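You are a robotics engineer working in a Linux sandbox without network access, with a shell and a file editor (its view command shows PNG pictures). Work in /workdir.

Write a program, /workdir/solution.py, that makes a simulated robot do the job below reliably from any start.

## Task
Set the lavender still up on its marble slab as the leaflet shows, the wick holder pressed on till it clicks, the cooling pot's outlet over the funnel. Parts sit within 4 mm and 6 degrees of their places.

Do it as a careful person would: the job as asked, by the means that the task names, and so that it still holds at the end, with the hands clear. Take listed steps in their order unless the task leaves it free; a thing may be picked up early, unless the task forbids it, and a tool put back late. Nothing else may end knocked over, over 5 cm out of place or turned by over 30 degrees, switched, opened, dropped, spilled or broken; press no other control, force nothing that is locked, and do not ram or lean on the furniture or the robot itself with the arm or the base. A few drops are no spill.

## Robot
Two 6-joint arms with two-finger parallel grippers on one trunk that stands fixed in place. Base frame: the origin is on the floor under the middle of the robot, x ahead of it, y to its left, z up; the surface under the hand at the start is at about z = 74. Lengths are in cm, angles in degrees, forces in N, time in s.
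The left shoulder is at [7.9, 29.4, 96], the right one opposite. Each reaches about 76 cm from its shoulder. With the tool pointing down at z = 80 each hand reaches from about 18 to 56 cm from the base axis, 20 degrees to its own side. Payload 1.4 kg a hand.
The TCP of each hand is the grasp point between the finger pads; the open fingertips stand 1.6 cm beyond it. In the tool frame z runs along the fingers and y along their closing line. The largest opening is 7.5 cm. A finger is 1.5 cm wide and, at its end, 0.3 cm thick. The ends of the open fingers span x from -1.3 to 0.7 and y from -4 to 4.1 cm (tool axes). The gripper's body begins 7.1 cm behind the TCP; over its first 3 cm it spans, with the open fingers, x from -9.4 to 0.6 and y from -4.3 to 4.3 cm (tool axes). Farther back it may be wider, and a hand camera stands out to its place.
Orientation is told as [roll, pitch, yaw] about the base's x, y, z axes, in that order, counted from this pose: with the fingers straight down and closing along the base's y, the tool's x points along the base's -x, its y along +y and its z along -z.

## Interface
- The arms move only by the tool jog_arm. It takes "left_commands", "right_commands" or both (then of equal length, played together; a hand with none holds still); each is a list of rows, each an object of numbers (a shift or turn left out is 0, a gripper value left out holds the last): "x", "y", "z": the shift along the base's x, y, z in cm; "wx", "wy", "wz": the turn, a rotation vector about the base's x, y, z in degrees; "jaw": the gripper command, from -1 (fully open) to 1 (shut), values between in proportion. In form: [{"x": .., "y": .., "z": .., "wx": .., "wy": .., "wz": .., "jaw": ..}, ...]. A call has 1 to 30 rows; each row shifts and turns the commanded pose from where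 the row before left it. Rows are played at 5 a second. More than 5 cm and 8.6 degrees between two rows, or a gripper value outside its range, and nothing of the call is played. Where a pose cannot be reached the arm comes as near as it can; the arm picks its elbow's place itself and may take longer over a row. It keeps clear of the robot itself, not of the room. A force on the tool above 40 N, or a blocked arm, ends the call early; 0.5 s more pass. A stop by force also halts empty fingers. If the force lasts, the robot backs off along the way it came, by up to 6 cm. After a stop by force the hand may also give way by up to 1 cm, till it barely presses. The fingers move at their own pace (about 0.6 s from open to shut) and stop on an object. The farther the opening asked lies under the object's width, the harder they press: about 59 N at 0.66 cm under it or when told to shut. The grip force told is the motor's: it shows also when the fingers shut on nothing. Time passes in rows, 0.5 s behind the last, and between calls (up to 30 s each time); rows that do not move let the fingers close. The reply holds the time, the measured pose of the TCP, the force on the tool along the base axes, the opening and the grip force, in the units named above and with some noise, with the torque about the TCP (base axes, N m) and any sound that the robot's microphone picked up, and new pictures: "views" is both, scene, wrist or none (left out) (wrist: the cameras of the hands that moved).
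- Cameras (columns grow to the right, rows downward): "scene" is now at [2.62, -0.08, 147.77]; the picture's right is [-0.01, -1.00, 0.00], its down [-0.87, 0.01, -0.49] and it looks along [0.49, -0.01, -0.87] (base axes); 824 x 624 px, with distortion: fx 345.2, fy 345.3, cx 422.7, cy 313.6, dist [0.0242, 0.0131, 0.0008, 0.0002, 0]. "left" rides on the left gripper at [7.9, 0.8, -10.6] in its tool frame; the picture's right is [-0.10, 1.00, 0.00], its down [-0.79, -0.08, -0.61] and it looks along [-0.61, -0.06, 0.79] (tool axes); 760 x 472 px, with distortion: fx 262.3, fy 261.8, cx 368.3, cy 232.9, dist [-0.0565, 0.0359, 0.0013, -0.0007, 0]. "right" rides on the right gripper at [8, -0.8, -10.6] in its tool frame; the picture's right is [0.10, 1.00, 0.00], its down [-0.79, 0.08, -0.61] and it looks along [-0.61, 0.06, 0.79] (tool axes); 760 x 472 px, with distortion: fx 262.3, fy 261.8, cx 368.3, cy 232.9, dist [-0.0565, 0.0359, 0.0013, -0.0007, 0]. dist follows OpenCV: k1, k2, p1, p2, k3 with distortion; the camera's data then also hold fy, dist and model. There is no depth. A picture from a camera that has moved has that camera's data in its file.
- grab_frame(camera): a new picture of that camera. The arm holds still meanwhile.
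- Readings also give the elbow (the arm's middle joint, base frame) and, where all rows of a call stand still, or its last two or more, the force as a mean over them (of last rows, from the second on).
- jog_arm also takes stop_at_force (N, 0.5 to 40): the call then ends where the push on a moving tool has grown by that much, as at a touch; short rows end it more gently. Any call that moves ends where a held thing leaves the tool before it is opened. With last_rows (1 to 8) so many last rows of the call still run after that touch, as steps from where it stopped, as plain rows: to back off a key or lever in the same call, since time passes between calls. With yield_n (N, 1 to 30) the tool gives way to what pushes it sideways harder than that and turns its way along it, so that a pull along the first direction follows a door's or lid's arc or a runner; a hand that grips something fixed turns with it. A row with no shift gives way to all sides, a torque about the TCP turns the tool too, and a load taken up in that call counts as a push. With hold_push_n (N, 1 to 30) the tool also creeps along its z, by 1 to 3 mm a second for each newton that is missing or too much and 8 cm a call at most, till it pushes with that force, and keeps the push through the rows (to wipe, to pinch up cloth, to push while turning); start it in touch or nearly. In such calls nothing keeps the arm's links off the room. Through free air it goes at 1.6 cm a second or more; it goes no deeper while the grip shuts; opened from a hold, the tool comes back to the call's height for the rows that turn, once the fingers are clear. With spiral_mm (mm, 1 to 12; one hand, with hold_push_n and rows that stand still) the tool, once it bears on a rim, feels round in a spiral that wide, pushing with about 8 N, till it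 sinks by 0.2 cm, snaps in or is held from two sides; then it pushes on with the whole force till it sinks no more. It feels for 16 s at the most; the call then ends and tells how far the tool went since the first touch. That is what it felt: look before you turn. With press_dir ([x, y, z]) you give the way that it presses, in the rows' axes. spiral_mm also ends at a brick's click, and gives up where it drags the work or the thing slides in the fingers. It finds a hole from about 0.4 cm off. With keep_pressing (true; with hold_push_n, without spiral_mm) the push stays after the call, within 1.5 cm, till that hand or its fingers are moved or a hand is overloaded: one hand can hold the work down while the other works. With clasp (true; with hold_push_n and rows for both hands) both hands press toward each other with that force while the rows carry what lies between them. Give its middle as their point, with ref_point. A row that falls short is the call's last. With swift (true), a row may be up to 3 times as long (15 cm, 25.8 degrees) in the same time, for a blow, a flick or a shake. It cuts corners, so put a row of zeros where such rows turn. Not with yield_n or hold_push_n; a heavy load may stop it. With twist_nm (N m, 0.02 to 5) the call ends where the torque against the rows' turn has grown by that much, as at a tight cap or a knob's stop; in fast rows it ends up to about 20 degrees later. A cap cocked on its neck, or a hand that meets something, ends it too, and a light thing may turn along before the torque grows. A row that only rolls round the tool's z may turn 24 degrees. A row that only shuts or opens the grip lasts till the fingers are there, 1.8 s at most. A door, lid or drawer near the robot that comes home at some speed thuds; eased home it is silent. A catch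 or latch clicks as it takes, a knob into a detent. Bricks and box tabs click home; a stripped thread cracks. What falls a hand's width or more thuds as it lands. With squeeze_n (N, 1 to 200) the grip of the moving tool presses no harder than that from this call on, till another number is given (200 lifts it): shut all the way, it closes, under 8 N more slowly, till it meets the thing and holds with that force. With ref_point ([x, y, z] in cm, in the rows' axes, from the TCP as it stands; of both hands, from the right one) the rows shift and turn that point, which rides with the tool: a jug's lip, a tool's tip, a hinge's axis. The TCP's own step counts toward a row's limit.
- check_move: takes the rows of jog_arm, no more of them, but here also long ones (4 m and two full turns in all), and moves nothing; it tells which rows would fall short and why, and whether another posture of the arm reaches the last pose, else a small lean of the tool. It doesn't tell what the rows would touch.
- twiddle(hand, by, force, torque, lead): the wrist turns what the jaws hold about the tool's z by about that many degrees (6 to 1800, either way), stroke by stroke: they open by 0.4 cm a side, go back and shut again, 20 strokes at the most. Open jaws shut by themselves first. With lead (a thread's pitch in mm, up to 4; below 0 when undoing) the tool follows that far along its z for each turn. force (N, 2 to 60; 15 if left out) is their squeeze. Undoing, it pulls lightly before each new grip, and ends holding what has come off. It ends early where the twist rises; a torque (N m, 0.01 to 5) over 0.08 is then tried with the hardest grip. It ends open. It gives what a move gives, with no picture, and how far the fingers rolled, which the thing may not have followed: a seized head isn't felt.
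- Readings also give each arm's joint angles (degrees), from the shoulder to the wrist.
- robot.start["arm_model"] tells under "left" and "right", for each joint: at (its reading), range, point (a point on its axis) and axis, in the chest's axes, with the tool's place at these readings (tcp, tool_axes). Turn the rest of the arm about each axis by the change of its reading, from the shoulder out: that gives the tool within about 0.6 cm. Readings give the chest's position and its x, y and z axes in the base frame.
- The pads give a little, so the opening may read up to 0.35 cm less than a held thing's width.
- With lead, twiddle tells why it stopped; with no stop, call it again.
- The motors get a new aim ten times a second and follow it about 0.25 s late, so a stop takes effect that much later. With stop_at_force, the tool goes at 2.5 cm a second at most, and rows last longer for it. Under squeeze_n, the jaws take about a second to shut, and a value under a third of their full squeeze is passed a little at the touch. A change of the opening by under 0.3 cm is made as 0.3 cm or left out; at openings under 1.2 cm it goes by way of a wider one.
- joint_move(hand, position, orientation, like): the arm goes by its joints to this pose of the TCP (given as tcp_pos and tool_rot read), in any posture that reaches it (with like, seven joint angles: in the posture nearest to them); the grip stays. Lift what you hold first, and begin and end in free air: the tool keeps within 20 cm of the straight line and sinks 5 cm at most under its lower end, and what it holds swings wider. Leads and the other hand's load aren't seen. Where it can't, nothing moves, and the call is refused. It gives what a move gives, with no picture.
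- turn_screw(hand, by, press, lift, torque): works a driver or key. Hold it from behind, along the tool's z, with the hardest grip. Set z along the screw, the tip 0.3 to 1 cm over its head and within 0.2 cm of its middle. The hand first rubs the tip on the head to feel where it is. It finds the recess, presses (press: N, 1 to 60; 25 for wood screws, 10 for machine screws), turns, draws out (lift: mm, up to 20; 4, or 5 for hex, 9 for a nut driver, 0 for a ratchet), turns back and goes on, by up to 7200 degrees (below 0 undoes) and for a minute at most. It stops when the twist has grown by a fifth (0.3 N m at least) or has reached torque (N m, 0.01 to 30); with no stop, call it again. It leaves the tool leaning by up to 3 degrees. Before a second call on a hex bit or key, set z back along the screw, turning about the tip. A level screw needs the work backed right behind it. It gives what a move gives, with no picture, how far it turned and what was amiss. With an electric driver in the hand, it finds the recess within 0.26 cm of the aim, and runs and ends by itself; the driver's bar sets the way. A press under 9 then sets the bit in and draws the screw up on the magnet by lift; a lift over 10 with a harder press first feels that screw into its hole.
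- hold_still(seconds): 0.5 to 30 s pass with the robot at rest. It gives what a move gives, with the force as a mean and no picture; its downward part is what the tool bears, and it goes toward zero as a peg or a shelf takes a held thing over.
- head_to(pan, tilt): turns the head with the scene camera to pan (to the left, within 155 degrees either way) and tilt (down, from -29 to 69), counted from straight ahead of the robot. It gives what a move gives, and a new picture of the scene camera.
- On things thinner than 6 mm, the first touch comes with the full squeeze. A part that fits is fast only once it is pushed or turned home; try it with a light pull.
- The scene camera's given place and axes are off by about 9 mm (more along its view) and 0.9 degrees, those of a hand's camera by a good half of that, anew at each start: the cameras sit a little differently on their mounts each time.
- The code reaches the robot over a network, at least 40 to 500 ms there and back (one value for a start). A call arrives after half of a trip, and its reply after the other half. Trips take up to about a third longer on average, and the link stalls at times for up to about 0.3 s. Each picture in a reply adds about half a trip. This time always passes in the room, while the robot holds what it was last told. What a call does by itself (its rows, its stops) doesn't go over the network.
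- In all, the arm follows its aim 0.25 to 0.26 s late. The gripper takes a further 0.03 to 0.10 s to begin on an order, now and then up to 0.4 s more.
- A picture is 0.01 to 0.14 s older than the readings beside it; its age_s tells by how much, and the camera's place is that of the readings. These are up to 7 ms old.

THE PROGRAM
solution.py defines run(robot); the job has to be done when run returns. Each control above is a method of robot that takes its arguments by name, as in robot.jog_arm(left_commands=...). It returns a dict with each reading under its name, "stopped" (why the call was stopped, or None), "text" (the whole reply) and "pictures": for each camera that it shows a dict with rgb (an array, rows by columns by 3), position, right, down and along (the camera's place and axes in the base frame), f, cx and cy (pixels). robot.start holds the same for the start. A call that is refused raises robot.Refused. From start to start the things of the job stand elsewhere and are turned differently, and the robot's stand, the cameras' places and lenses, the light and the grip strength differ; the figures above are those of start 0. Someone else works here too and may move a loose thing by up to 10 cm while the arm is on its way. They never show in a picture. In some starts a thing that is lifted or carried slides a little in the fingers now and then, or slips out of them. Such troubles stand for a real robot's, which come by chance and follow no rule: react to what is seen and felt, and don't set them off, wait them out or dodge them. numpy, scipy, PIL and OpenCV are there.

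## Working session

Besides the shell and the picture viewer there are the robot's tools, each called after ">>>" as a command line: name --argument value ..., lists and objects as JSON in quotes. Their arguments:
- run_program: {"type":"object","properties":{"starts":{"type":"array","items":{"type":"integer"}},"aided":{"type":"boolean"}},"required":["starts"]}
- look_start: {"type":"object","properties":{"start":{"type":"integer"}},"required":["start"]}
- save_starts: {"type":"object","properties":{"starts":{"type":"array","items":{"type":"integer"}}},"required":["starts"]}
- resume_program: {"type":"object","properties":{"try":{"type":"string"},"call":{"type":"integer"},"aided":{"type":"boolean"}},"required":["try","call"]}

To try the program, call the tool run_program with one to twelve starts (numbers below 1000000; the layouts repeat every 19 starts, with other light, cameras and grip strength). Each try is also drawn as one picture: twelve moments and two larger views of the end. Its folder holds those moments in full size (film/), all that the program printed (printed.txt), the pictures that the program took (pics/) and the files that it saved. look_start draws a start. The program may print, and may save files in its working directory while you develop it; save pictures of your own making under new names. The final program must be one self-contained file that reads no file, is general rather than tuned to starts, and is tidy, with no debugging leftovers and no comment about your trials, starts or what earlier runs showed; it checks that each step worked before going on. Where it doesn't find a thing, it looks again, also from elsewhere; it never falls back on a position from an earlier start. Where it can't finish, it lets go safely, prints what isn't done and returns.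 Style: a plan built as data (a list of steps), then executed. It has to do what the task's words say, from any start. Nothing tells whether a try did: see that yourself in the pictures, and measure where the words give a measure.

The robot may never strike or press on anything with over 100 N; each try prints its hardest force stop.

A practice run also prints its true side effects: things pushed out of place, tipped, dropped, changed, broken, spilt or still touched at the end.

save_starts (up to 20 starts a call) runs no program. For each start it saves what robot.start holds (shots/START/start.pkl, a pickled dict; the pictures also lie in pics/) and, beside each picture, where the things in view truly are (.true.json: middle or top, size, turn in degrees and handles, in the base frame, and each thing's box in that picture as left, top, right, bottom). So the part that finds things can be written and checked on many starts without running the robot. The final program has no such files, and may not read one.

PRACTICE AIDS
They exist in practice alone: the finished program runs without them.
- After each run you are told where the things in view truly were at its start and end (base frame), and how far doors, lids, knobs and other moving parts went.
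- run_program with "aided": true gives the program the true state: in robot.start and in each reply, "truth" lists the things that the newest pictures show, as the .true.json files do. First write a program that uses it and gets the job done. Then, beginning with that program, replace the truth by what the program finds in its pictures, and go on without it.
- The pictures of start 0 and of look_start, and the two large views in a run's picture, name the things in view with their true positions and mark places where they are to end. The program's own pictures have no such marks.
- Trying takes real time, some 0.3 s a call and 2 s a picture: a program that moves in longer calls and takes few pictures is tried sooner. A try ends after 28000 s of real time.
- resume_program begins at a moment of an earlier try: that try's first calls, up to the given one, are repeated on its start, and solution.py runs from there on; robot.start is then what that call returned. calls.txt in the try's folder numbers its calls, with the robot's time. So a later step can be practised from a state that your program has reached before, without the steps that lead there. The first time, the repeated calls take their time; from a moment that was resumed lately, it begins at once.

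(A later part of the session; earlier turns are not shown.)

>>> run_program --starts '[10,29,59,2,7,12,52,14,1,5]' --aided true

```text
start 10: the program ran to its end; ended at 202 s after 59 calls; force stops 0; side effects: none; picture: runs/037_start10/film.png
truly, at the start (base frame, cm): marble slab middle [46.1, -13.7, 75.0], turned -87.0 degrees; spirit burner middle [43.3, 40.5, 75.6], turned -68.0 degrees; iron trivet middle [44.1, 14.3, 76.9], turned 82.0 degrees; copper boiler middle [56.3, 14.7, 77.7], turned -88.0 degrees; copper column middle [67.9, 27.1, 76.8], turned 163.0 degrees; lavender sieve middle [33.0, 22.7, 77.0], turned 168.0 degrees; onion dome middle [55.5, 26.1, 77.3], turned 91.0 degrees; scent flask middle [42.3, -37.6, 76.5], turned -73.0 degrees; little funnel middle [50.5, -37.7, 75.4], turned -24.0 degrees; walnut pedestal middle [33.2, -23.1, 77.5], turned -175.0 degrees; cooling pot middle [61.5, -18.0, 77.7], turned 68.0 degrees; cooling coil middle [36.3, -53.1, 79.2], turned -56.0 degrees; swan neck pipe middle [63.5, -43.0, 79.4], turned -90.0 degrees; still thermometer middle [76.6, -38.8, 75.1], turned 100.0 degrees; wick holder middle [61.1, 0.0, 74.9], turned -10.0 degrees; pipe holder middle [61.0, -43.0, 77.2], turned -90.0 degrees
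truly, at the end (base frame, cm): marble slab middle [46.1, -13.7, 75.0], turned -87.0 degrees; spirit burner middle [43.3, 40.5, 75.6], turned -68.0 degrees; iron trivet middle [44.1, 14.3, 76.9], turned 82.0 degrees; copper boiler middle [56.3, 14.7, 77.7], turned -88.0 degrees; copper column middle [67.9, 27.1, 76.8], turned 163.0 degrees; lavender sieve middle [33.0, 22.7, 77.0], turned 168.0 degrees; onion dome middle [55.5, 26.1, 77.3], turned 91.0 degrees; scent flask middle [42.3, -37.6, 76.5], turned -73.0 degrees; little funnel middle [50.5, -37.7, 75.4], turned -24.0 degrees; walnut pedestal middle [33.1, -20.9, 77.5], turned 176.0 degrees; cooling pot middle [61.5, -18.0, 77.7], turned 68.0 degrees; cooling coil middle [36.3, -53.1, 79.2], turned -56.0 degrees; swan neck pipe middle [33.8, -34.2, 75.0], turned -36.0 degrees; still thermometer middle [76.6, -38.8, 75.1], turned 100.0 degrees; wick holder middle [61.1, 0.0, 74.9], turned -10.0 degrees; pipe holder middle [60.5, -45.7, 77.2], turned -92.0 degrees
pipe rest 2.0479093561435766 (np.float64(60.78772670315532), np.float64(-46.03839886470884), np.float64(74.0)) Grip(width=2.54, tips=3.8, beside=0.0, squeeze=60.0, pitches=(-30, 75), meagre=False, bite=2.0, play=2.0, origin=(0, 0, 0))
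thermometer 13.450947044561234 (np.float64(34.237355192804046), np.float64(-16.352063438669642), 74.0) Grip(width=3.05, tips=1.8, beside=0.0, squeeze=22, pitches=(-30, 75), meagre=True, bite=2.0, play=2.0, origin=(0, 0, 0))
[50] trouble the thermometer stands elsewhere than it seemed
[51] trouble no arm can take the thermometer to its place
thermometer 16.59036601504385 (np.float64(34.237355192804046), np.float64(-16.352063438669642), 74.0) Grip(width=3.05, tips=1.8, beside=0.0, squeeze=22, pitches=(-30, 75), meagre=True, bite=2.0, play=2.0, origin=(0, 0, 0))
[56] trouble the thermometer stands elsewhere than it seemed
[57] trouble no arm can take the thermometer to its place
calls 59 sim 202.2 real 616

start 29: the program ran to its end; ended at 230 s after 67 calls; force stops 0; side effects: none; picture: runs/037_start29/film.png
truly, at the start (base frame, cm): marble slab middle [46.1, -13.7, 75.0], turned -87.0 degrees; spirit burner middle [43.3, 40.5, 75.6], turned -68.0 degrees; iron trivet middle [44.1, 14.3, 76.9], turned 82.0 degrees; copper boiler middle [56.3, 14.7, 77.7], turned -88.0 degrees; copper column middle [67.9, 27.1, 76.8], turned 163.0 degrees; lavender sieve middle [33.0, 22.7, 77.0], turned 168.0 degrees; onion dome middle [55.5, 26.1, 77.3], turned 91.0 degrees; scent flask middle [42.3, -37.6, 76.5], turned -73.0 degrees; little funnel middle [50.5, -37.7, 75.4], turned -24.0 degrees; walnut pedestal middle [33.2, -23.1, 77.5], turned -175.0 degrees; cooling pot middle [61.5, -18.0, 77.7], turned 68.0 degrees; cooling coil middle [36.3, -53.1, 79.2], turned -56.0 degrees; swan neck pipe middle [63.5, -43.0, 79.4], turned -90.0 degrees; still thermometer middle [76.6, -38.8, 75.1], turned 100.0 degrees; wick holder middle [61.1,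 0.0, 74.9], turned -10.0 degrees; pipe holder middle [61.0, -43.0, 77.2], turned -90.0 degrees
truly, at the end (base frame, cm): marble slab middle [46.1, -13.7, 75.0], turned -87.0 degrees; spirit burner middle [43.3, 40.5, 75.6], turned -68.0 degrees; iron trivet middle [44.1, 14.3, 76.9], turned 82.0 degrees; copper boiler middle [56.3, 14.7, 77.7], turned -88.0 degrees; copper column middle [67.9, 27.1, 76.8], turned 163.0 degrees; lavender sieve middle [33.0, 22.7, 77.0], turned 168.0 degrees; onion dome middle [55.5, 26.1, 77.3], turned 91.0 degrees; scent flask middle [42.3, -37.6, 76.5], turned -73.0 degrees; little funnel middle [50.5, -37.7, 75.4], turned -24.0 degrees; walnut pedestal middle [33.2, -23.1, 77.5], turned -175.0 degrees; cooling pot middle [61.5, -18.0, 77.7], turned 68.0 degrees; cooling coil middle [36.3, -53.1, 79.2], turned -56.0 degrees; swan neck pipe middle [52.7, -8.5, 76.1], turned -83.0 degrees; still thermometer middle [76.6, -38.8, 75.1], turned 100.0 degrees; wick holder middle [61.1, 0.0, 74.9], turned -10.0 degrees; pipe holder middle [61.0, -45.7, 77.2], turned -90.0 degrees
pipe rest 2.1208276708689198 (np.float64(61.89717539633346), np.float64(-48.45334733423181), np.float64(74.0)) Grip(width=2.54, tips=3.8, beside=0.0, squeeze=60.0, pitches=(-30, 75), meagre=False, bite=2.0, play=2.0, origin=(0, 0, 0))
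[54] trouble no arm can take the thermometer to its place
[57] trouble no arm can take the thermometer to its place
[60] trouble no arm can take the thermometer to its place
[65] trouble no arm can take the thermometer to its place
calls 67 sim 229.4 real 679

start 59: the program ran to its end; ended at 906 s after 193 calls; force stops 0; side effects: none; picture: runs/037_start59/film.png
truly, at the start (base frame, cm): marble slab middle [47.8, 9.4, 75.0], turned -90.0 degrees; spirit burner middle [61.4, 30.6, 75.6], turned -160.0 degrees; iron trivet middle [33.6, 18.0, 76.9], turned -35.0 degrees; copper boiler middle [49.5, 38.5, 77.7], turned -85.0 degrees; copper column middle [36.3, 32.3, 76.8], turned -143.0 degrees; lavender sieve middle [46.2, 59.2, 77.0], turned -136.0 degrees; onion dome middle [60.8, 53.7, 77.3], turned -88.0 degrees; scent flask middle [50.0, -12.4, 76.5], turned 1.0 degrees; little funnel middle [73.3, -14.8, 75.4], turned -150.0 degrees; walnut pedestal middle [44.2, -43.0, 77.5], turned -159.0 degrees; cooling pot middle [42.6, -24.2, 77.7], turned 37.0 degrees; cooling coil middle [55.5, -38.8, 79.2], turned -177.0 degrees; swan neck pipe middle [63.2, -20.0, 79.4], turned -93.0 degrees; still thermometer middle [40.9, -11.9, 75.1], turned 159.0 degrees; wick holder middle [34.0, 48.8, 74.9], turned 105.0 degrees; pipe holder middle [60.7, -19.9, 77.2], turned -93.0 degrees
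truly, at the end (base frame, cm): marble slab middle [47.8, 9.4, 75.0], turned -90.0 degrees; spirit burner middle [47.8, 18.8, 77.0], turned 119.0 degrees; iron trivet middle [33.6, 18.0, 76.9], turned -35.0 degrees; copper boiler middle [49.5, 38.5, 77.7], turned -85.0 degrees; copper column middle [36.2, 32.3, 76.8], turned -143.0 degrees; lavender sieve middle [46.2, 59.2, 77.0], turned -136.0 degrees; onion dome middle [60.8, 53.7, 77.3], turned -88.0 degrees; scent flask middle [50.0, -12.4, 76.5], turned 1.0 degrees; little funnel middle [73.3, -14.8, 75.4], turned -150.0 degrees; walnut pedestal middle [44.2, -43.0, 77.5], turned -159.0 degrees; cooling pot middle [42.6, -24.2, 77.7], turned 37.0 degrees; cooling coil middle [55.5, -38.8, 79.2], turned -177.0 degrees; swan neck pipe middle [63.2, -20.0, 79.4], turned -93.0 degrees; still thermometer middle [40.9, -11.9, 75.1], turned 159.0 degrees; wick holder middle [38.9, 35.2, 74.9], turned -177.0 degrees
ll.py", line 2430, in run
    job.carry_out()
    ~~~~~~~~~~~~~^^
  File "/workdir/dev/still.py", line 2419, in carry_out
    self.attempt(step)
    ~~~~~~~~~~~~^^^^^^
  File "/workdir/dev/exp10.py", line 33, in attempt
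    att(job,step)
    ~~~^^^^^^^^^^
  File "/workdir/dev/still.py", line 2392, in attempt
    self.find({step.part, step.onto})
    ~~~~~~~~~^^^^^^^^^^^^^^^^^^^^^^^^
  File "/workdir/dev/still.py", line 2141, in find
    self.track_down(name, last, overview)
    ~~~~~~~~~~~~~~~^^^^^^^^^^^^^^^^^^^^^^
  File "/workdir/dev/still.py", line 2123, in track_down
    views = list(islice(self.close_views(spot, 5.5 + 1.2 * KIT[name].radius), 2))
  File "/workdir/dev/still.py", line 2100, in close_views
    if all(sight @ other < 0.82 for other in sights) and (picture := self.peer(self.arms[hand], tool)):
                                                                     ~~~~~~~~~^^^^^^^^^^^^^^^^^^^^^^^
  File "/workdir/dev/still.py", line 2086, in peer
    self.go(arm, posture, WIDEST, look=True)
    ~~~~~~~^^^^^^^^^^^^^^^^^^^^^^^^^^^^^^^^^
  File "/workdir/dev/still.py", line 2005, in go
    arm.travel(*route, opening=opening, look=look)
    ~~~~~~~~~~^^^^^^^^^^^^^^^^^^^^^^^^^^^^^^^^^^^^
  File "/workdir/dev/still.py", line 1577, in travel
    self.follow(np.array(postures), **options)
    ~~~~~~~~~~~^^^^^^^^^^^^^^^^^^^^^^^^^^^^^^^
  File "/workdir/dev/logger.py", line 32, in fo2
    q0,l0,lag=a.joints,a.load,a.lag; fo(a,postures,**k); put('follow',st['n'],st['step'],dict(h=a.hand,q0=q0,goal=postures[-1],q=a.joints,cmd=a.command,sense=a.sense,load0=l0,load=a.load,give=a.give(a.joints),lag=lag,stack=stack()))
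                                     ~~^^^^^^^^^^^^^^^^
  File "/workdir/dev/still.py", line 1560, in follow
    self.play(commands, **options)
    ~~~~~~~~~^^^^^^^^^^^^^^^^^^^^^
  File "/workdir/dev/still.py", line 1542, in play
    self.jog(rows[begin:begin + 30], **({"views": "wrist"} if look and begin + 30 >= len(rows) else {}))
    ~~~~~~~~^^^^^^^^^^^^^^^^^^^^^^^^^^^^^^^^^^^^^^^^^^^^^^^^^^^^^^^^^^^^^^^^^^^^^^^^^^^^^^^^^^^^^^^^^^^^
  File "/workdir/dev/still.py", line 1500, in jog
    self.read(self.robot.jog_arm(**{self.hand + "_commands": rows}, **options))
              ~~~~~~~~~~~~~~~~~~^^^^^^^^^^^^^^^^^^^^^^^^^^^^^^^^^^^^^^^^^^^^^^
  File "/workdir/dev/logger.py", line 17, in call
    if st['n']>CAP: raise RuntimeError('call cap')
                    ^^^^^^^^^^^^^^^^^^^^^^^^^^^^^^
RuntimeError: call cap

calls 191 sim 905.5 real 2713

start 2: the program ran to its end; ended at 717 s after 156 calls; force stops 0; side effects: none; picture: runs/037_start2/film.png
truly, at the start (base frame, cm): marble slab middle [47.8, 9.4, 75.0], turned -90.0 degrees; spirit burner middle [61.4, 30.6, 75.6], turned -160.0 degrees; iron trivet middle [33.6, 18.0, 76.9], turned -35.0 degrees; copper boiler middle [49.5, 38.5, 77.7], turned -85.0 degrees; copper column middle [36.3, 32.3, 76.8], turned -143.0 degrees; lavender sieve middle [46.3, 59.2, 77.0], turned -136.0 degrees; onion dome middle [60.9, 53.7, 77.3], turned -89.0 degrees; scent flask middle [50.0, -12.5, 76.5], turned 1.0 degrees; little funnel middle [73.3, -14.8, 75.4], turned -150.0 degrees; walnut pedestal middle [44.2, -43.0, 77.5], turned -159.0 degrees; cooling pot middle [42.6, -24.2, 77.7], turned 37.0 degrees; cooling coil middle [55.5, -38.8, 79.2], turned -177.0 degrees; swan neck pipe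 middle [63.2, -20.1, 79.4], turned -93.0 degrees; still thermometer middle [40.9, -12.0, 75.1], turned 159.0 degrees; wick holder middle [34.0, 48.7, 74.9], turned 105.0 degrees; pipe holder middle [60.7, -19.9, 77.2], turned -93.0 degrees
truly, at the end (base frame, cm): marble slab middle [47.8, 9.4, 75.0], turned -90.0 degrees; spirit burner middle [47.8, 18.7, 77.0], turned 117.0 degrees; iron trivet middle [33.6, 18.0, 76.9], turned -35.0 degrees; copper boiler middle [49.5, 38.5, 77.7], turned -85.0 degrees; copper column middle [36.3, 32.3, 76.8], turned -143.0 degrees; lavender sieve middle [46.3, 59.2, 77.0], turned -136.0 degrees; onion dome middle [60.9, 53.7, 77.3], turned -89.0 degrees; scent flask middle [50.0, -12.5, 76.5], turned 1.0 degrees; little funnel middle [73.3, -14.8, 75.4], turned -150.0 degrees; walnut pedestal middle [44.2, -43.0, 77.5], turned -159.0 degrees; cooling pot middle [42.6, -24.2, 77.7], turned 37.0 degrees; cooling coil middle [55.5, -38.8, 79.2], turned -177.0 degrees; swan neck pipe middle [63.2, -20.1, 79.4], turned -93.0 degrees; still thermometer middle [40.9, -12.0, 75.1], turned 159.0 degrees; wick holder middle [42.0, 33.3, 75.0], turned 143.0 degrees
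[47] Trouble with the wick holder: the held thing left the tool (practice).
[58] Trouble with the wick holder: the wick holder stands elsewhere than it seemed.
[62] Trouble with the wick holder: the wick holder is not where it should be.
[73] Trouble with the wick holder: the wick holder stands elsewhere than it seemed.
[77] Trouble with the wick holder: the wick holder is not where it should be.
[90] Trouble with the wick holder: the wick holder is not where it should be.
[97] Trouble with the wick holder: no arm can take the wick holder to its place.
[102] Trouble with the wick holder: no arm can take the wick holder to its place.
[107] Trouble with the wick holder: no arm can take the wick holder to its place.
[112] Trouble with the wick holder: no arm can take the wick holder to its place.
[117] Trouble with the wick holder: no arm can take the wick holder to its place.
[122] Trouble with the wick holder: no arm can take the wick holder to its place.
[127] Trouble with the wick holder: no arm can take the wick holder to its place.
[132] Trouble with the wick holder: no arm can take the wick holder to its place.
[137] Trouble with the wick holder: no arm can take the wick holder to its place.
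[142] Trouble with the wick holder: no arm can take the wick holder to its place.
[147] Trouble with the wick holder: no arm can take the wick holder to its place.
[152] Trouble with the wick holder: no arm can take the wick holder to its place.
[152] Stopped: the wick holder does not get to its place.
[154] Not done: wick holder onto burner, trivet onto slab, boiler onto trivet, column onto boiler, sieve onto column, dome onto column, flask onto slab, funnel onto flask, pedestal onto slab, pot onto pedestal, coil onto pot, pipe onto dome, thermometer onto pipe.
calls 154 sim 717.0 real 2159

start 7: the program ran to its end; ended at 239 s after 83 calls; force stops 0; side effects: none; picture: runs/037_start7/film.png
truly, at the start (base frame, cm): marble slab middle [39.2, -1.9, 75.0], turned -67.0 degrees; spirit burner middle [37.9, 40.7, 75.6], turned 140.0 degrees; iron trivet middle [35.1, 24.2, 76.9], turned 89.0 degrees; copper boiler middle [50.2, 30.0, 77.7], turned 162.0 degrees; copper column middle [57.3, 14.3, 76.8], turned 52.0 degrees; lavender sieve middle [63.2, 30.3, 77.0], turned 32.0 degrees; onion dome middle [28.9, 42.4, 77.3], turned -80.0 degrees; scent flask middle [28.1, -38.5, 76.5], turned -15.0 degrees; little funnel middle [54.9, -18.2, 75.4], turned 91.0 degrees; walnut pedestal middle [28.4, -24.6, 77.5], turned 7.0 degrees; cooling pot middle [42.2, -30.6, 77.7], turned 48.0 degrees; cooling coil middle [41.7, -49.4, 79.2], turned 103.0 degrees; swan neck pipe middle [57.5, -42.9, 79.4], turned -91.0 degrees; still thermometer middle [59.3, -5.4, 75.1], turned 76.0 degrees; wick holder middle [31.1, 34.1, 74.9], turned 93.0 degrees; pipe holder middle [55.0, -42.8, 77.2], turned -91.0 degrees
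truly, at the end (base frame, cm): marble slab middle [39.2, -1.9, 75.0], turned -67.0 degrees; spirit burner middle [35.5, 6.7, 77.0], turned 168.0 degrees; iron trivet middle [35.1, 24.2, 76.9], turned 89.0 degrees; copper boiler middle [50.2, 30.0, 77.7], turned 162.0 degrees; copper column middle [57.3, 14.3, 76.8], turned 52.0 degrees; lavender sieve middle [63.2, 30.3, 77.0], turned 32.0 degrees; onion dome middle [28.9, 42.4, 77.3], turned -80.0 degrees; scent flask middle [28.1, -38.5, 76.5], turned -15.0 degrees; little funnel middle [54.9, -18.2, 75.4], turned 91.0 degrees; walnut pedestal middle [28.4, -24.6, 77.5], turned 7.0 degrees; cooling pot middle [42.2, -30.6, 77.7], turned 48.0 degrees; cooling coil middle [41.7, -49.4, 79.2], turned 103.0 degrees; swan neck pipe middle [57.5, -42.9, 79.4], turned -91.0 degrees; still thermometer middle [59.3, -5.4, 75.1], turned 76.0 degrees; wick holder middle [35.5, 6.6, 78.8], turned -20.0 degrees; pipe holder middle [55.0, -42.8, 77.2], turned -91.0 degrees
[53] Trouble with the wick holder: the held thing left the tool (practice).
Traceback (most recent call last):
  File "/workdir/dev/logger.py", line 36, in run
    try: main(Spy(),st,put) if main else S.run(Spy())
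                                         ~~~~~^^^^^^^
  File "/workdir/dev/still.py", line 2430, in run
    job.carry_out()
    ~~~~~~~~~~~~~^^
  File "/workdir/dev/still.py", line 2419, in carry_out
    self.attempt(step)
    ~~~~~~~~~~~~^^^^^^
  File "/workdir/dev/exp10.py", line 32, in attempt
    if len(job.done)>=2: job.leave(); raise SystemError('enough')
                                      ^^^^^^^^^^^^^^^^^^^^^^^^^^^
SystemError: enough

calls 81 sim 239.1 real 739

start 12: the program ran to its end; ended at 613 s after 161 calls; force stops 0; side effects: none; picture: runs/037_start12/film.png
truly, at the start (base frame, cm): marble slab middle [36.3, 0.5, 75.0], turned -86.0 degrees; spirit burner middle [41.3, 46.3, 75.6], turned -133.0 degrees; iron trivet middle [29.7, 28.5, 76.9], turned -107.0 degrees; copper boiler middle [42.6, 28.5, 77.7], turned 175.0 degrees; copper column middle [51.1, 4.0, 76.8], turned 87.0 degrees; lavender sieve middle [30.0, 46.3, 77.0], turned -179.0 degrees; onion dome middle [56.7, 31.7, 77.3], turned -168.0 degrees; scent flask middle [54.3, -7.7, 76.5], turned 59.0 degrees; little funnel middle [47.7, -3.3, 75.4], turned 86.0 degrees; walnut pedestal middle [26.1, -37.5, 77.5], turned 78.0 degrees; cooling pot middle [24.6, -26.9, 77.7], turned -86.0 degrees; cooling coil middle [35.9, -32.8, 79.2], turned -176.0 degrees; swan neck pipe middle [60.9, -34.5, 79.4], turned -82.0 degrees; still thermometer middle [51.8, -15.4, 75.1], turned -87.0 degrees; wick holder middle [23.8, 7.4, 74.9], turned -163.0 degrees; pipe holder middle [58.4, -34.9, 77.2], turned -82.0 degrees
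truly, at the end (base frame, cm): marble slab middle [36.3, 0.5, 75.0], turned -86.0 degrees; spirit burner middle [35.6, 9.7, 77.0], turned 121.0 degrees; iron trivet middle [29.7, 28.5, 76.9], turned -107.0 degrees; copper boiler middle [42.6, 28.5, 77.7], turned 175.0 degrees; copper column middle [51.1, 4.0, 76.8], turned 87.0 degrees; lavender sieve middle [30.0, 46.3, 77.0], turned -179.0 degrees; onion dome middle [56.7, 31.7, 77.3], turned -168.0 degrees; scent flask middle [54.3, -7.7, 76.5], turned 59.0 degrees; little funnel middle [47.7, -3.3, 75.4], turned 86.0 degrees; walnut pedestal middle [26.1, -37.5, 77.5], turned 78.0 degrees; cooling pot middle [24.6, -26.9, 77.7], turned -86.0 degrees; cooling coil middle [35.9, -32.8, 79.2], turned -176.0 degrees; swan neck pipe middle [60.9, -34.5, 79.4], turned -82.0 degrees; still thermometer middle [51.8, -15.4, 75.1], turned -87.0 degrees; wick holder middle [30.6, 9.5, 76.3], turned 171.0 degrees; pipe holder middle [58.4, -34.9, 77.2], turned -82.0 degrees
[48] Trouble with the wick holder: the held thing left the tool (practice).
[77] Trouble with the wick holder: no arm can take the wick holder to its place.
[82] Trouble with the wick holder: no arm can take the wick holder to its place.
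[87] Trouble with the wick holder: no arm can take the wick holder to its place.
[92] Trouble with the wick holder: no arm can take the wick holder to its place.
[97] Trouble with the wick holder: no arm can take the wick holder to its place.
[102] Trouble with the wick holder: no arm can take the wick holder to its place.
[107] Trouble with the wick holder: no arm can take the wick holder to its place.
[112] Trouble with the wick holder: no arm can take the wick holder to its place.
[117] Trouble with the wick holder: no arm can take the wick holder to its place.
[122] Trouble with the wick holder: no arm can take the wick holder to its place.
[127] Trouble with the wick holder: no arm can take the wick holder to its place.
[132] Trouble with the wick holder: no arm can take the wick holder to its place.
[137] Trouble with the wick holder: no arm can take the wick holder to its place.
[142] Trouble with the wick holder: no arm can take the wick holder to its place.
[147] Trouble with the wick holder: no arm can take the wick holder to its place.
[152] Trouble with the wick holder: no arm can take the wick holder to its place.
[157] Trouble with the wick holder: no arm can take the wick holder to its place.
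[157] Stopped: the wick holder does not get to its place.
[159] Not done: wick holder onto burner, trivet onto slab, boiler onto trivet, column onto boiler, sieve onto column, dome onto column, flask onto slab, funnel onto flask, pedestal onto slab, pot onto pedestal, coil onto pot, pipe onto dome, thermometer onto pipe.
calls 159 sim 612.9 real 1795

start 52: the program ran to its end; ended at 245 s after 73 calls; force stops 0; side effects: none; picture: runs/037_start52/film.png
truly, at the start (base frame, cm): marble slab middle [50.8, -14.6, 75.0], turned -88.0 degrees; spirit burner middle [37.6, 1.7, 75.6], turned 8.0 degrees; iron trivet middle [37.4, 22.1, 76.9], turned -86.0 degrees; copper boiler middle [68.0, -9.2, 77.7], turned -7.0 degrees; copper column middle [71.8, 19.2, 76.8], turned -81.0 degrees; lavender sieve middle [45.9, 7.8, 77.0], turned -143.0 degrees; onion dome middle [52.5, 31.4, 77.3], turned -157.0 degrees; scent flask middle [68.9, -29.5, 76.5], turned 40.0 degrees; little funnel middle [68.2, -23.0, 75.4], turned -94.0 degrees; walnut pedestal middle [41.6, -52.2, 77.5], turned 27.0 degrees; cooling pot middle [37.6, -22.1, 77.7], turned 95.0 degrees; cooling coil middle [51.3, -44.2, 79.2], turned -98.0 degrees; swan neck pipe middle [65.4, -44.2, 79.4], turned -102.0 degrees; still thermometer middle [50.1, -36.8, 75.1], turned -49.0 degrees; wick holder middle [49.1, 16.1, 74.9], turned -83.0 degrees
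truly, at the end (base frame, cm): marble slab middle [50.8, -14.6, 75.0], turned -88.0 degrees; spirit burner middle [37.6, 1.7, 75.6], turned 8.0 degrees; iron trivet middle [37.4, 22.1, 76.9], turned -86.0 degrees; copper boiler middle [68.0, -9.2, 77.7], turned -7.0 degrees; copper column middle [71.8, 19.2, 76.8], turned -81.0 degrees; lavender sieve middle [45.9, 7.8, 77.0], turned -143.0 degrees; onion dome middle [52.5, 31.4, 77.3], turned -157.0 degrees; scent flask middle [51.3, -25.9, 77.9], turned 80.0 degrees; little funnel middle [68.2, -23.0, 75.4], turned -94.0 degrees; walnut pedestal middle [41.6, -52.2, 77.5], turned 27.0 degrees; cooling pot middle [37.6, -22.1, 77.7], turned 95.0 degrees; cooling coil middle [51.3, -44.2, 79.2], turned -98.0 degrees; swan neck pipe middle [65.4, -44.2, 79.4], turned -102.0 degrees; still thermometer middle [51.2, -26.1, 80.3], turned 15.0 degrees; wick holder middle [49.1, 16.1, 74.9], turned -83.0 degrees
[46] Trouble with the thermometer: the held thing left the tool (practice).
Traceback (most recent call last):
  File "/workdir/dev/logger.py", line 36, in run
    try: main(Spy(),st,put) if main else S.run(Spy())
                                         ~~~~~^^^^^^^
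  File "/workdir/dev/still.py", line 2430, in run
    job.carry_out()
    ~~~~~~~~~~~~~^^
  File "/workdir/dev/still.py", line 2419, in carry_out
    self.attempt(step)
    ~~~~~~~~~~~~^^^^^^
  File "/workdir/dev/exp10.py", line 32, in attempt
    if len(job.done)>=2: job.leave(); raise SystemError('enough')
                                      ^^^^^^^^^^^^^^^^^^^^^^^^^^^
SystemError: enough

calls 71 sim 245.2 real 778

start 14: the program ran to its end; ended at 247 s after 95 calls; force stops 0; side effects: none; picture: runs/037_start14/film.png
truly, at the start (base frame, cm): marble slab middle [50.8, -14.5, 75.0], turned -88.0 degrees; spirit burner middle [37.6, 1.7, 75.6], turned 8.0 degrees; iron trivet middle [37.3, 22.1, 76.9], turned -86.0 degrees; copper boiler middle [68.0, -9.2, 77.7], turned -7.0 degrees; copper column middle [71.8, 19.2, 76.8], turned -81.0 degrees; lavender sieve middle [45.9, 7.8, 77.0], turned -143.0 degrees; onion dome middle [52.4, 31.4, 77.3], turned -157.0 degrees; scent flask middle [68.9, -29.4, 76.5], turned 40.0 degrees; little funnel middle [68.2, -23.0, 75.4], turned -94.0 degrees; walnut pedestal middle [41.6, -52.2, 77.5], turned 27.0 degrees; cooling pot middle [37.6, -22.1, 77.7], turned 95.0 degrees; cooling coil middle [51.3, -44.2, 79.2], turned -98.0 degrees; swan neck pipe middle [65.4, -44.2, 79.4], turned -102.0 degrees; still thermometer middle [50.1, -36.7, 75.1], turned -49.0 degrees; wick holder middle [49.1, 16.1, 74.9], turned -83.0 degrees; pipe holder middle [62.9, -43.7, 77.2], turned -102.0 degrees
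truly, at the end (base frame, cm): marble slab middle [50.8, -14.5, 75.0], turned -88.0 degrees; spirit burner middle [37.6, 1.7, 75.6], turned 8.0 degrees; iron trivet middle [37.3, 22.1, 76.9], turned -86.0 degrees; copper boiler middle [68.0, -9.2, 77.7], turned -7.0 degrees; copper column middle [71.8, 19.2, 76.8], turned -81.0 degrees; lavender sieve middle [45.9, 7.8, 77.0], turned -143.0 degrees; onion dome middle [52.4, 31.4, 77.3], turned -157.0 degrees; scent flask middle [51.2, -25.9, 77.9], turned 81.0 degrees; little funnel middle [68.2, -23.0, 75.4], turned -94.0 degrees; walnut pedestal middle [41.6, -52.2, 77.5], turned 27.0 degrees; cooling pot middle [37.6, -22.1, 77.7], turned 95.0 degrees; cooling coil middle [51.3, -44.2, 79.2], turned -98.0 degrees; swan neck pipe middle [65.4, -44.2, 79.4], turned -102.0 degrees; still thermometer middle [51.2, -25.8, 80.3], turned -93.0 degrees; wick holder middle [49.1, 16.1, 74.9], turned -83.0 degrees
[44] Trouble with the thermometer: the held thing left the tool (practice).
Traceback (most recent call last):
  File "/workdir/dev/logger.py", line 36, in run
    try: main(Spy(),st,put) if main else S.run(Spy())
                                         ~~~~~^^^^^^^
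  File "/workdir/dev/still.py", line 2430, in run
    job.carry_out()
    ~~~~~~~~~~~~~^^
  File "/workdir/dev/still.py", line 2419, in carry_out
    self.attempt(step)
    ~~~~~~~~~~~~^^^^^^
  File "/workdir/dev/exp10.py", line 32, in attempt
    if len(job.done)>=2: job.leave(); raise SystemError('enough')
                                      ^^^^^^^^^^^^^^^^^^^^^^^^^^^
SystemError: enough

calls 93 sim 247.3 real 786

start 1: the program ran to its end; ended at 226 s after 77 calls; force stops 0; side effects: none; picture: runs/037_start1/film.png
truly, at the start (base frame, cm): marble slab middle [43.8, -0.4, 75.0], turned -162.0 degrees; spirit burner middle [53.5, 33.5, 75.6], turned 15.0 degrees; iron trivet middle [33.1, 21.4, 76.9], turned 118.0 degrees; copper boiler middle [47.2, 22.1, 77.7], turned -84.0 degrees; copper column middle [45.0, 47.6, 76.8], turned 82.0 degrees; lavender sieve middle [44.0, 37.1, 77.0], turned -63.0 degrees; onion dome middle [66.6, 27.6, 77.3], turned 28.0 degrees; scent flask middle [44.5, -19.9, 76.5], turned -41.0 degrees; little funnel middle [55.4, -15.8, 75.4], turned -117.0 degrees; walnut pedestal middle [44.9, -35.1, 77.5], turned 31.0 degrees; cooling pot middle [32.3, -41.9, 77.7], turned 27.0 degrees; cooling coil middle [33.3, -20.9, 79.2], turned -58.0 degrees; swan neck pipe middle [60.8, -40.4, 79.4], turned -103.0 degrees; still thermometer middle [58.6, -22.8, 75.1], turned -125.0 degrees; wick holder middle [27.7, 39.4, 74.9], turned 93.0 degrees; pipe holder middle [58.3, -39.8, 77.2], turned -103.0 degrees
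truly, at the end (base frame, cm): marble slab middle [43.8, -0.4, 75.0], turned -162.0 degrees; spirit burner middle [53.5, 33.5, 75.6], turned 15.0 degrees; iron trivet middle [33.1, 21.4, 76.9], turned 118.0 degrees; copper boiler middle [47.2, 22.1, 77.7], turned -84.0 degrees; copper column middle [45.0, 47.6, 76.8], turned 82.0 degrees; lavender sieve middle [44.0, 37.1, 77.0], turned -63.0 degrees; onion dome middle [66.6, 27.6, 77.3], turned 28.0 degrees; scent flask middle [32.9, -3.9, 77.9], turned -16.0 degrees; little funnel middle [55.4, -15.8, 75.4], turned -117.0 degrees; walnut pedestal middle [44.9, -35.1, 77.5], turned 31.0 degrees; cooling pot middle [32.3, -41.9, 77.7], turned 27.0 degrees; cooling coil middle [33.3, -20.9, 79.2], turned -58.0 degrees; swan neck pipe middle [60.8, -40.4, 79.4], turned -103.0 degrees; still thermometer middle [32.9, -3.6, 80.3], turned -124.0 degrees; wick holder middle [27.7, 39.4, 74.9], turned 93.0 degrees; pipe holder middle [58.3, -39.8, 77.2], turned -103.0 degrees
[47] Trouble with the thermometer: the held thing left the tool (practice).
Traceback (most recent call last):
  File "/workdir/dev/logger.py", line 36, in run
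    try: main(Spy(),st,put) if main else S.run(Spy())
                                         ~~~~~^^^^^^^
  File "/workdir/dev/still.py", line 2430, in run
    job.carry_out()
    ~~~~~~~~~~~~~^^
  File "/workdir/dev/still.py", line 2419, in carry_out
    self.attempt(step)
    ~~~~~~~~~~~~^^^^^^
  File "/workdir/dev/exp10.py", line 32, in attempt
    if len(job.done)>=2: job.leave(); raise SystemError('enough')
                                      ^^^^^^^^^^^^^^^^^^^^^^^^^^^
SystemError: enough

calls 75 sim 226.3 real 660

start 5: the program ran to its end; ended at 723 s after 176 calls; force stops 0; side effects: none; picture: runs/037_start5/film.png
truly, at the start (base frame, cm): marble slab middle [48.9, -14.4, 75.0], turned 69.0 degrees; spirit burner middle [27.2, 2.1, 75.6], turned -141.0 degrees; iron trivet middle [29.6, -22.3, 76.9], turned -100.0 degrees; copper boiler middle [50.6, 10.0, 77.7], turned -168.0 degrees; copper column middle [35.0, 34.0, 76.8], turned -120.0 degrees; lavender sieve middle [29.6, 12.7, 77.0], turned -4.0 degrees; onion dome middle [67.3, 25.5, 77.3], turned -70.0 degrees; scent flask middle [56.8, -64.6, 76.5], turned 40.0 degrees; little funnel middle [33.0, -31.5, 75.4], turned -66.0 degrees; walnut pedestal middle [31.1, -46.8, 77.5], turned -163.0 degrees; cooling pot middle [41.7, -48.5, 77.7], turned -99.0 degrees; cooling coil middle [76.6, -46.0, 79.2], turned 150.0 degrees; swan neck pipe middle [58.5, -48.0, 79.4], turned -90.0 degrees; still thermometer middle [32.9, -58.5, 75.1], turned 150.0 degrees; wick holder middle [30.1, 21.5, 74.9], turned -138.0 degrees; pipe holder middle [56.0, -48.0, 77.2], turned -90.0 degrees
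truly, at the end (base frame, cm): marble slab middle [48.9, -14.4, 75.0], turned 69.0 degrees; spirit burner middle [27.2, 2.1, 75.6], turned -141.0 degrees; iron trivet middle [29.6, -22.3, 76.9], turned -100.0 degrees; copper boiler middle [50.6, 10.0, 77.7], turned -168.0 degrees; copper column middle [35.0, 34.0, 76.8], turned -120.0 degrees; lavender sieve middle [29.6, 12.7, 77.0], turned -4.0 degrees; onion dome middle [67.3, 25.5, 77.3], turned -70.0 degrees; scent flask middle [52.8, -3.7, 77.9], turned 104.0 degrees; little funnel middle [33.0, -31.5, 75.4], turned -66.0 degrees; walnut pedestal middle [31.1, -46.8, 77.5], turned -163.0 degrees; cooling pot middle [41.7, -48.5, 77.7], turned -99.0 degrees; cooling coil middle [76.6, -46.0, 79.2], turned 150.0 degrees; swan neck pipe middle [58.5, -48.0, 79.4], turned -90.0 degrees; still thermometer middle [47.4, -47.3, 75.5], turned 6.0 degrees; wick holder middle [30.1, 21.5, 74.9], turned -138.0 degrees; pipe holder middle [56.0, -48.0, 77.2], turned -90.0 degrees
[49] Trouble with the thermometer: the held thing left the tool (practice).
[56] Trouble with the thermometer: no arm can take the thermometer to its place.
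[61] Trouble with the thermometer: no arm can take the thermometer to its place.
[66] Trouble with the thermometer: no arm can take the thermometer to its place.
[71] Trouble with the thermometer: no arm can take the thermometer to its place.
[76] Trouble with the thermometer: no arm can take the thermometer to its place.
[81] Trouble with the thermometer: no arm can take the thermometer to its place.
[88] Trouble with the thermometer: the thermometer is not where it should be.
[99] Trouble with the thermometer: the thermometer is not where it should be.
[111] Trouble with the thermometer: the fingers did not close on the thermometer as they should.
[126] Trouble with the thermometer: the fingers did not close on the thermometer as they should.
[133] Trouble with the thermometer: no arm can take the thermometer to its place.
[138] Trouble with the thermometer: no arm can take the thermometer to its place.
[143] Trouble with the thermometer: no arm can take the thermometer to its place.
[148] Trouble with the thermometer: no arm can take the thermometer to its place.
[153] Trouble with the thermometer: no arm can take the thermometer to its place.
[160] Trouble with the thermometer: the thermometer stands elsewhere than it seemed.
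[170] Trouble with the thermometer: the fingers did not close on the thermometer as they should.
[170] Stopped: the thermometer does not get to its place.
[174] Not done: thermometer onto flask, burner onto slab, wick holder onto burner, trivet onto slab, boiler onto trivet, column onto boiler, sieve onto column, dome onto column, funnel onto flask, pedestal onto slab, pot onto pedestal, coil onto pot, pipe onto dome.
calls 174 sim 723.1 real 2096
```

```bash
cd /workdir/dev; export OMP_NUM_THREADS=1 OPENBLAS_NUM_THREADS=1; cat lg.py; cat sz.py; cat rec.py; python lg.py 037_start29 36 58 | cut -c1-250
```

```text
from kitfit import *
import glob
def load(run):
    E=[]
    for name in sorted(glob.glob(f'/workdir/runs/{run}/log*.pkl')):
        f=open(name,'rb')
        while True:
            try: E.append(pickle.load(f))
            except Exception: break
    return E
def pic(e):
    p=dict(e[4]); p['rgb']=cv2.imdecode(p['rgb'],1); return p
def centre(n,F):
    k=KIT[n]; c={'pot':(1.93,0,3.75),'pipe':(6.75,0,4.75),'pipe rest':(6.75,-2.5,3.24),'slab':(0,0,1)}.get(n,(0,0,k.height/2)); return apply(F,np.array(c,float))[0]
def world_yaw(E):
    """yaw of the belief's frame against the true one, from the parts at the first pick"""
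    T={}
    for e in E:
        if e[0]=='see':
            T={**e[9],**T}; F=e[8]
            if e[2]=='wick holder': break
    N=[n for n in T if n in F and n not in('leaflet','burner','wick holder')]
    if len(N)<3: return np.eye(3)
    A=np.array([centre(n,F[n])[:2]@[1,1j] for n in N]); B=np.array([np.array(T[n]['centre'][:2])@[1,1j] for n in N])
    for _ in range(2):
        r=np.vdot(A-A.mean(),B-B.mean()); r/=abs(r); k=abs((A-A.mean())*r-B+B.mean())<1.5; A,B=(A[k],B[k]) if k.sum()>2 else (A,B)
    return about(UP,np.degrees(np.angle(r)))
def show(E,lo=0,hi=9999,calls=True):
    W=world_yaw(E)
    for e in E:
        if not lo<=e[1]<=hi: continue
        if e[0]=='call' and calls:
            _,n,step,name,k,r,T,rt,_,stack=e; h=k.get('hand') or ('left' if 'left_commands' in k else 'right'); rows=k.get(h+'_commands',[])
            extra=[l for l in r['text'].split('\n') if not re.match(r'(time|left_|right_|chest|head pan|picture|left joints|right joints|stops so far)',l)]
            print(f'{n} t{r["time"]:.0f} r{rt:.0f} {stack.split("/",1)[-1]} {len(rows)}r',{a:b for a,b in k.items() if a in('hold_push_n','squeeze_n')} or '',np.array(r[h+'_tcp_pos']),'F',np.round(r[h+'_ft_force']),'w',r[h+'_gripper_width'],' '.join(extra)[:300])
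        if e[0]=='see':
            _,n,step,cam,p,before,doubts,Q,F,T,stack=e; o=f'   see{n} '+' '.join(f'{a[:3]}{q*100:.0f}'+(f'/{s:.0f}' if s>6 else '') for a,(q,s,sh) in Q.items() if sh>.3 or a==step)
            st=next((s for s in PLAN if s.part==step),None)
            if st and step in T and step in F:
                ref=st.onto if st.onto in T and 'place' in stack else 'slab'
                if ref in T:
                    tr=np.array(T[step]['centre'])-T[ref]['centre']; es=W@(centre(step,F[step])-centre(ref,F[ref])); o+=f' | true-{ref[:3]} {tr} err {es-tr} tilt {T[step].get("tilt")}/{lean(F[step]):.1f}'
            print(o)
        if e[0]=='follow' and calls and e[3]['load']!=e[3]['load0']: print(f"   load {e[3]['load']:.2f}")
        if e[0]=='plan': t=e[3]; print(f'PLAN {e[2]} onto {t.step.onto} {t.hand} cost {t.cost:.1f} pitch {np.degrees(np.arccos(-t.tool[2,2])):.0f}')
        if e[0]=='print': print('PRINT',e[3])
if __name__=='__main__':
    show(load(sys.argv[1]),*[int(a) for a in sys.argv[2:]])
from sv import *
def zoom(e,name,dots=True,n=370):
    sc=pickle.loads(e[5]); p=pic(e); v=View(p); F=e[8]; v.eye=F[e[3]]
    if e[3]!='head': h=e[3].split()[0]; v.mask_fingers(F[h],sc.openings[h])
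    im=overlay(v,KIT[name],F[name],[(KIT[m],F[m]) for m in F if m in KIT and m!=name],n,dots); cv2.putText(im,f'{e[1]} {e[7].get(name,(0,))[0]:.2f}',(5,18),0,.55,(255,255,0),1); return im
if __name__=='__main__':
    ims=[]
    for a in sys.argv[2:]:
        run,ns=a.split(':'); E=load(run)
        for n in ns.split(','):
            ims+=[zoom(e,sys.argv[1],'n' not in n) for e in E if e[0]=='see' and e[1]==int(n.rstrip('n'))]
    save('../pics/a.png',ims,4)
"""recognise again from the logged close views"""
from lg import *
import time
def again(run,name,ns,spot=None,plan=True):
    E=load(run); es=[e for e in E if e[0]=='see' and e[1] in ns]; views=[]
    for e in es:
        sc=pickle.loads(e[5]); sc.tried=[]; v=sc.view(e[3],pic(e)); v.eye=e[8][e[3]]; views.append(v)
    T=[e[9][name] for e in E if e[0]=='see' and e[1]<=max(ns) and name in e[9]][-1]
    F=es[-1][8]; things=[(KIT[m],F[m]) for m in sc.things if m!=name]
    if spot is None: spot=np.array(T['centre'])
    t0=time.time(); score,frame=recognise(views,name,np.array(spot),things,[])
    print(run,name,ns,f'score {score:.2f}',frame is not None and (centre(name,frame),round(lean(frame))),'true',T['centre'],T.get('tilt'),f'{time.time()-t0:.0f}s')
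    if plan and score>RECOGNISED:
        sc.lose(name); sc.add(name,frame,spreads((.6,.6,.2),3)); t=next_transfer(sc,next(s for s in PLAN if s.part==name),np.random.default_rng(0)); print('   ',t and (t.cost,t.hand,t.step,t.grip),f'{time.time()-t0:.0f}s')
if __name__=='__main__':
    again('035_start33','thermometer',(290,292)); again('035_start29','burner',(76,),(66,27,75))
    for run in ('035_start32','035_start33','035_start34','035_start35','035_start36','035_start37'):
        E=load(run); last=[]
        for e in E:
            if e[0]=='see' and 'close_views' in e[10]: last.append(e[1])
            if e[0]=='plan' and last: again(run,e[2],tuple(last[-2:]),plan=False); last=[]
36 t104 r313 search_from_head 0r  [ 25.   -47.94 100.02] F [ 4. -2.  2.] w 3.56 
   see36 lea78/9 sla57 pip75 pip27/6 pot53 coi63 tri66 boi61 ped66 sie50 dom63 col52 fla47 bur50 fun61 the54 wic57 | true-sla [6.6 5.2 1.1] err [ 10.78 -35.34   3.25] tilt 81/0.0
37 t121 r364 track_down/close_views/peer/go/catch_up 0r  [ 24.87 -47.88 100.01] F [ 2. -2. -0.] w 3.56 
38 t124 r374 track_down/close_views/peer/go/travel 15r  [ 45.7  -11.95  90.25] F [-6. -3. -0.] w 7.45 
   see38 sla46 pot49 tri32 sie37 dom32 bur39 the42 wic61 | true-sla [6.6 5.2 1.1] err [ 10.79 -35.38   3.25] tilt 81/0.0
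39 t126 r378 track_down/close_views/peer/park/go/catch_up 0r  [ 45.71 -11.93  90.26] F [-5. -3. -1.] w 7.45 
40 t130 r386 track_down/close_views/peer/park/go/travel 14r  [ 24.92 -47.97 100.13] F [ 3. -2.  1.] w 7.45 
41 t130 r389 track_down/close_views/peer/go/catch_up 0r  [ 24.86  48.35 100.74] F [1. 0. 1.] w 7.49 
42 t135 r401 track_down/close_views/peer/go/travel 19r  [42.08 -3.8  88.49] F [-0. -0.  2.] w 7.49 
   see42 sla48/12 pip75 boi38 pot46 ped69 coi39 fla39 fun40 wic66 the55 | true-sla [6.6 5.2 1.1] err [ 10.97 -35.56   3.25] tilt 81/0.0
43 t157 r472 take_hold/park/go/catch_up 0r  [42.03 -3.72 88.18] F [-2.  1.  1.] w 7.49 
44 t162 r481 take_hold/park/go/travel 18r  [ 25.02  48.07 100.09] F [ 1.  1. -4.] w 7.49 
45 t162 r483 take_hold/go/catch_up 0r  [ 24.67 -47.88 100.15] F [ 2. -2.  0.] w 7.45 
46 t166 r492 take_hold/go/travel 14r  [ 63.66 -36.55  83.9 ] F [-6.  1.  1.] w 4.54 
   see46 pot49 the60 pip68 | true-sla [ 30.5 -25.1   0.1] err [ 0.07 -0.43  0.05] tilt 0/0.0
47 t169 r502 take_hold/glide 8r  [ 63.71 -36.    79.43] F [-0. -1.  2.] w 4.54 
   see47 pot50 the52 pip75 | true-sla [ 30.5 -25.1   0.1] err [ 0.07 -0.41  0.05] tilt 0/0.0
48 t172 r511 take_hold/glide 4r  [ 63.69 -36.07  78.74] F [-0. -0.  2.] w 4.54 
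49 t173 r513 take_hold/trim 3r  [ 63.68 -35.98  78.81] F [ 1. -0.  1.] w 4.54 
50 t174 r516 take_hold/trim 3r  [ 63.35 -35.99  78.45] F [0. 0. 2.] w 4.54 
51 t176 r520 take_hold/set_opening 1r {'squeeze_n': 60.0} [ 63.34 -36.03  78.43] F [-0.  0.  4.] w 2.52 
52 t179 r530 glide 10r  [ 63.3  -38.9   78.46] F [-7.  4.  1.] w 2.52 
53 t180 r533 release/set_opening 1r  [ 63.2  -39.49  78.46] F [-7.  2.  1.] w 4.54 
54 t182 r540 release/glide 8r  [ 63.25 -39.45  83.41] F [ 0.  0. -3.] w 4.54 
   see54 pot48 the57 pip71 | true-sla [ 30.5 -25.1   0.1] err [ 0.05 -0.39  0.05] tilt 0/0.0
PRINT trouble no arm can take the thermometer to its place
55 t185 r551 search_from_head/park/go/catch_up 0r  [ 63.27 -39.46  83.53] F [ 0. -0. -2.] w 4.54 
56 t188 r558 search_from_head/park/go/travel 13r  [ 25.05 -47.97  99.94] F [ 4. -3.  1.] w 4.54 
57 t190 r563 search_from_head 0r  [ 25.02 -47.95  99.94] F [ 4. -2.  2.] w 4.54 
   see57 lea78 sla58 pip77 pip58 pot52 coi62 tri67 boi60 ped66 sie49 dom63 col53 fla46 bur53 fun62 the64 wic56 | true-sla [ 30.5 -25.1   0.1] err [ 0.24 -0.48  0.06] tilt 0/0.0
PRINT trouble no arm can take the thermometer to its place
58 t193 r574 search_from_head 0r  [ 25.   -47.92  99.94] F [ 3. -3.  1.] w 4.54 
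   see58 lea79 sla57 pip79 pip56 pot52 coi61 tri67 boi60 ped64 sie50 dom64 col53 fla45 bur54 fun61 the64 wic57 | true-sla [ 30.5 -25.1   0.1] err [ 0.23 -0.47  0.06] tilt 0/0.0
```

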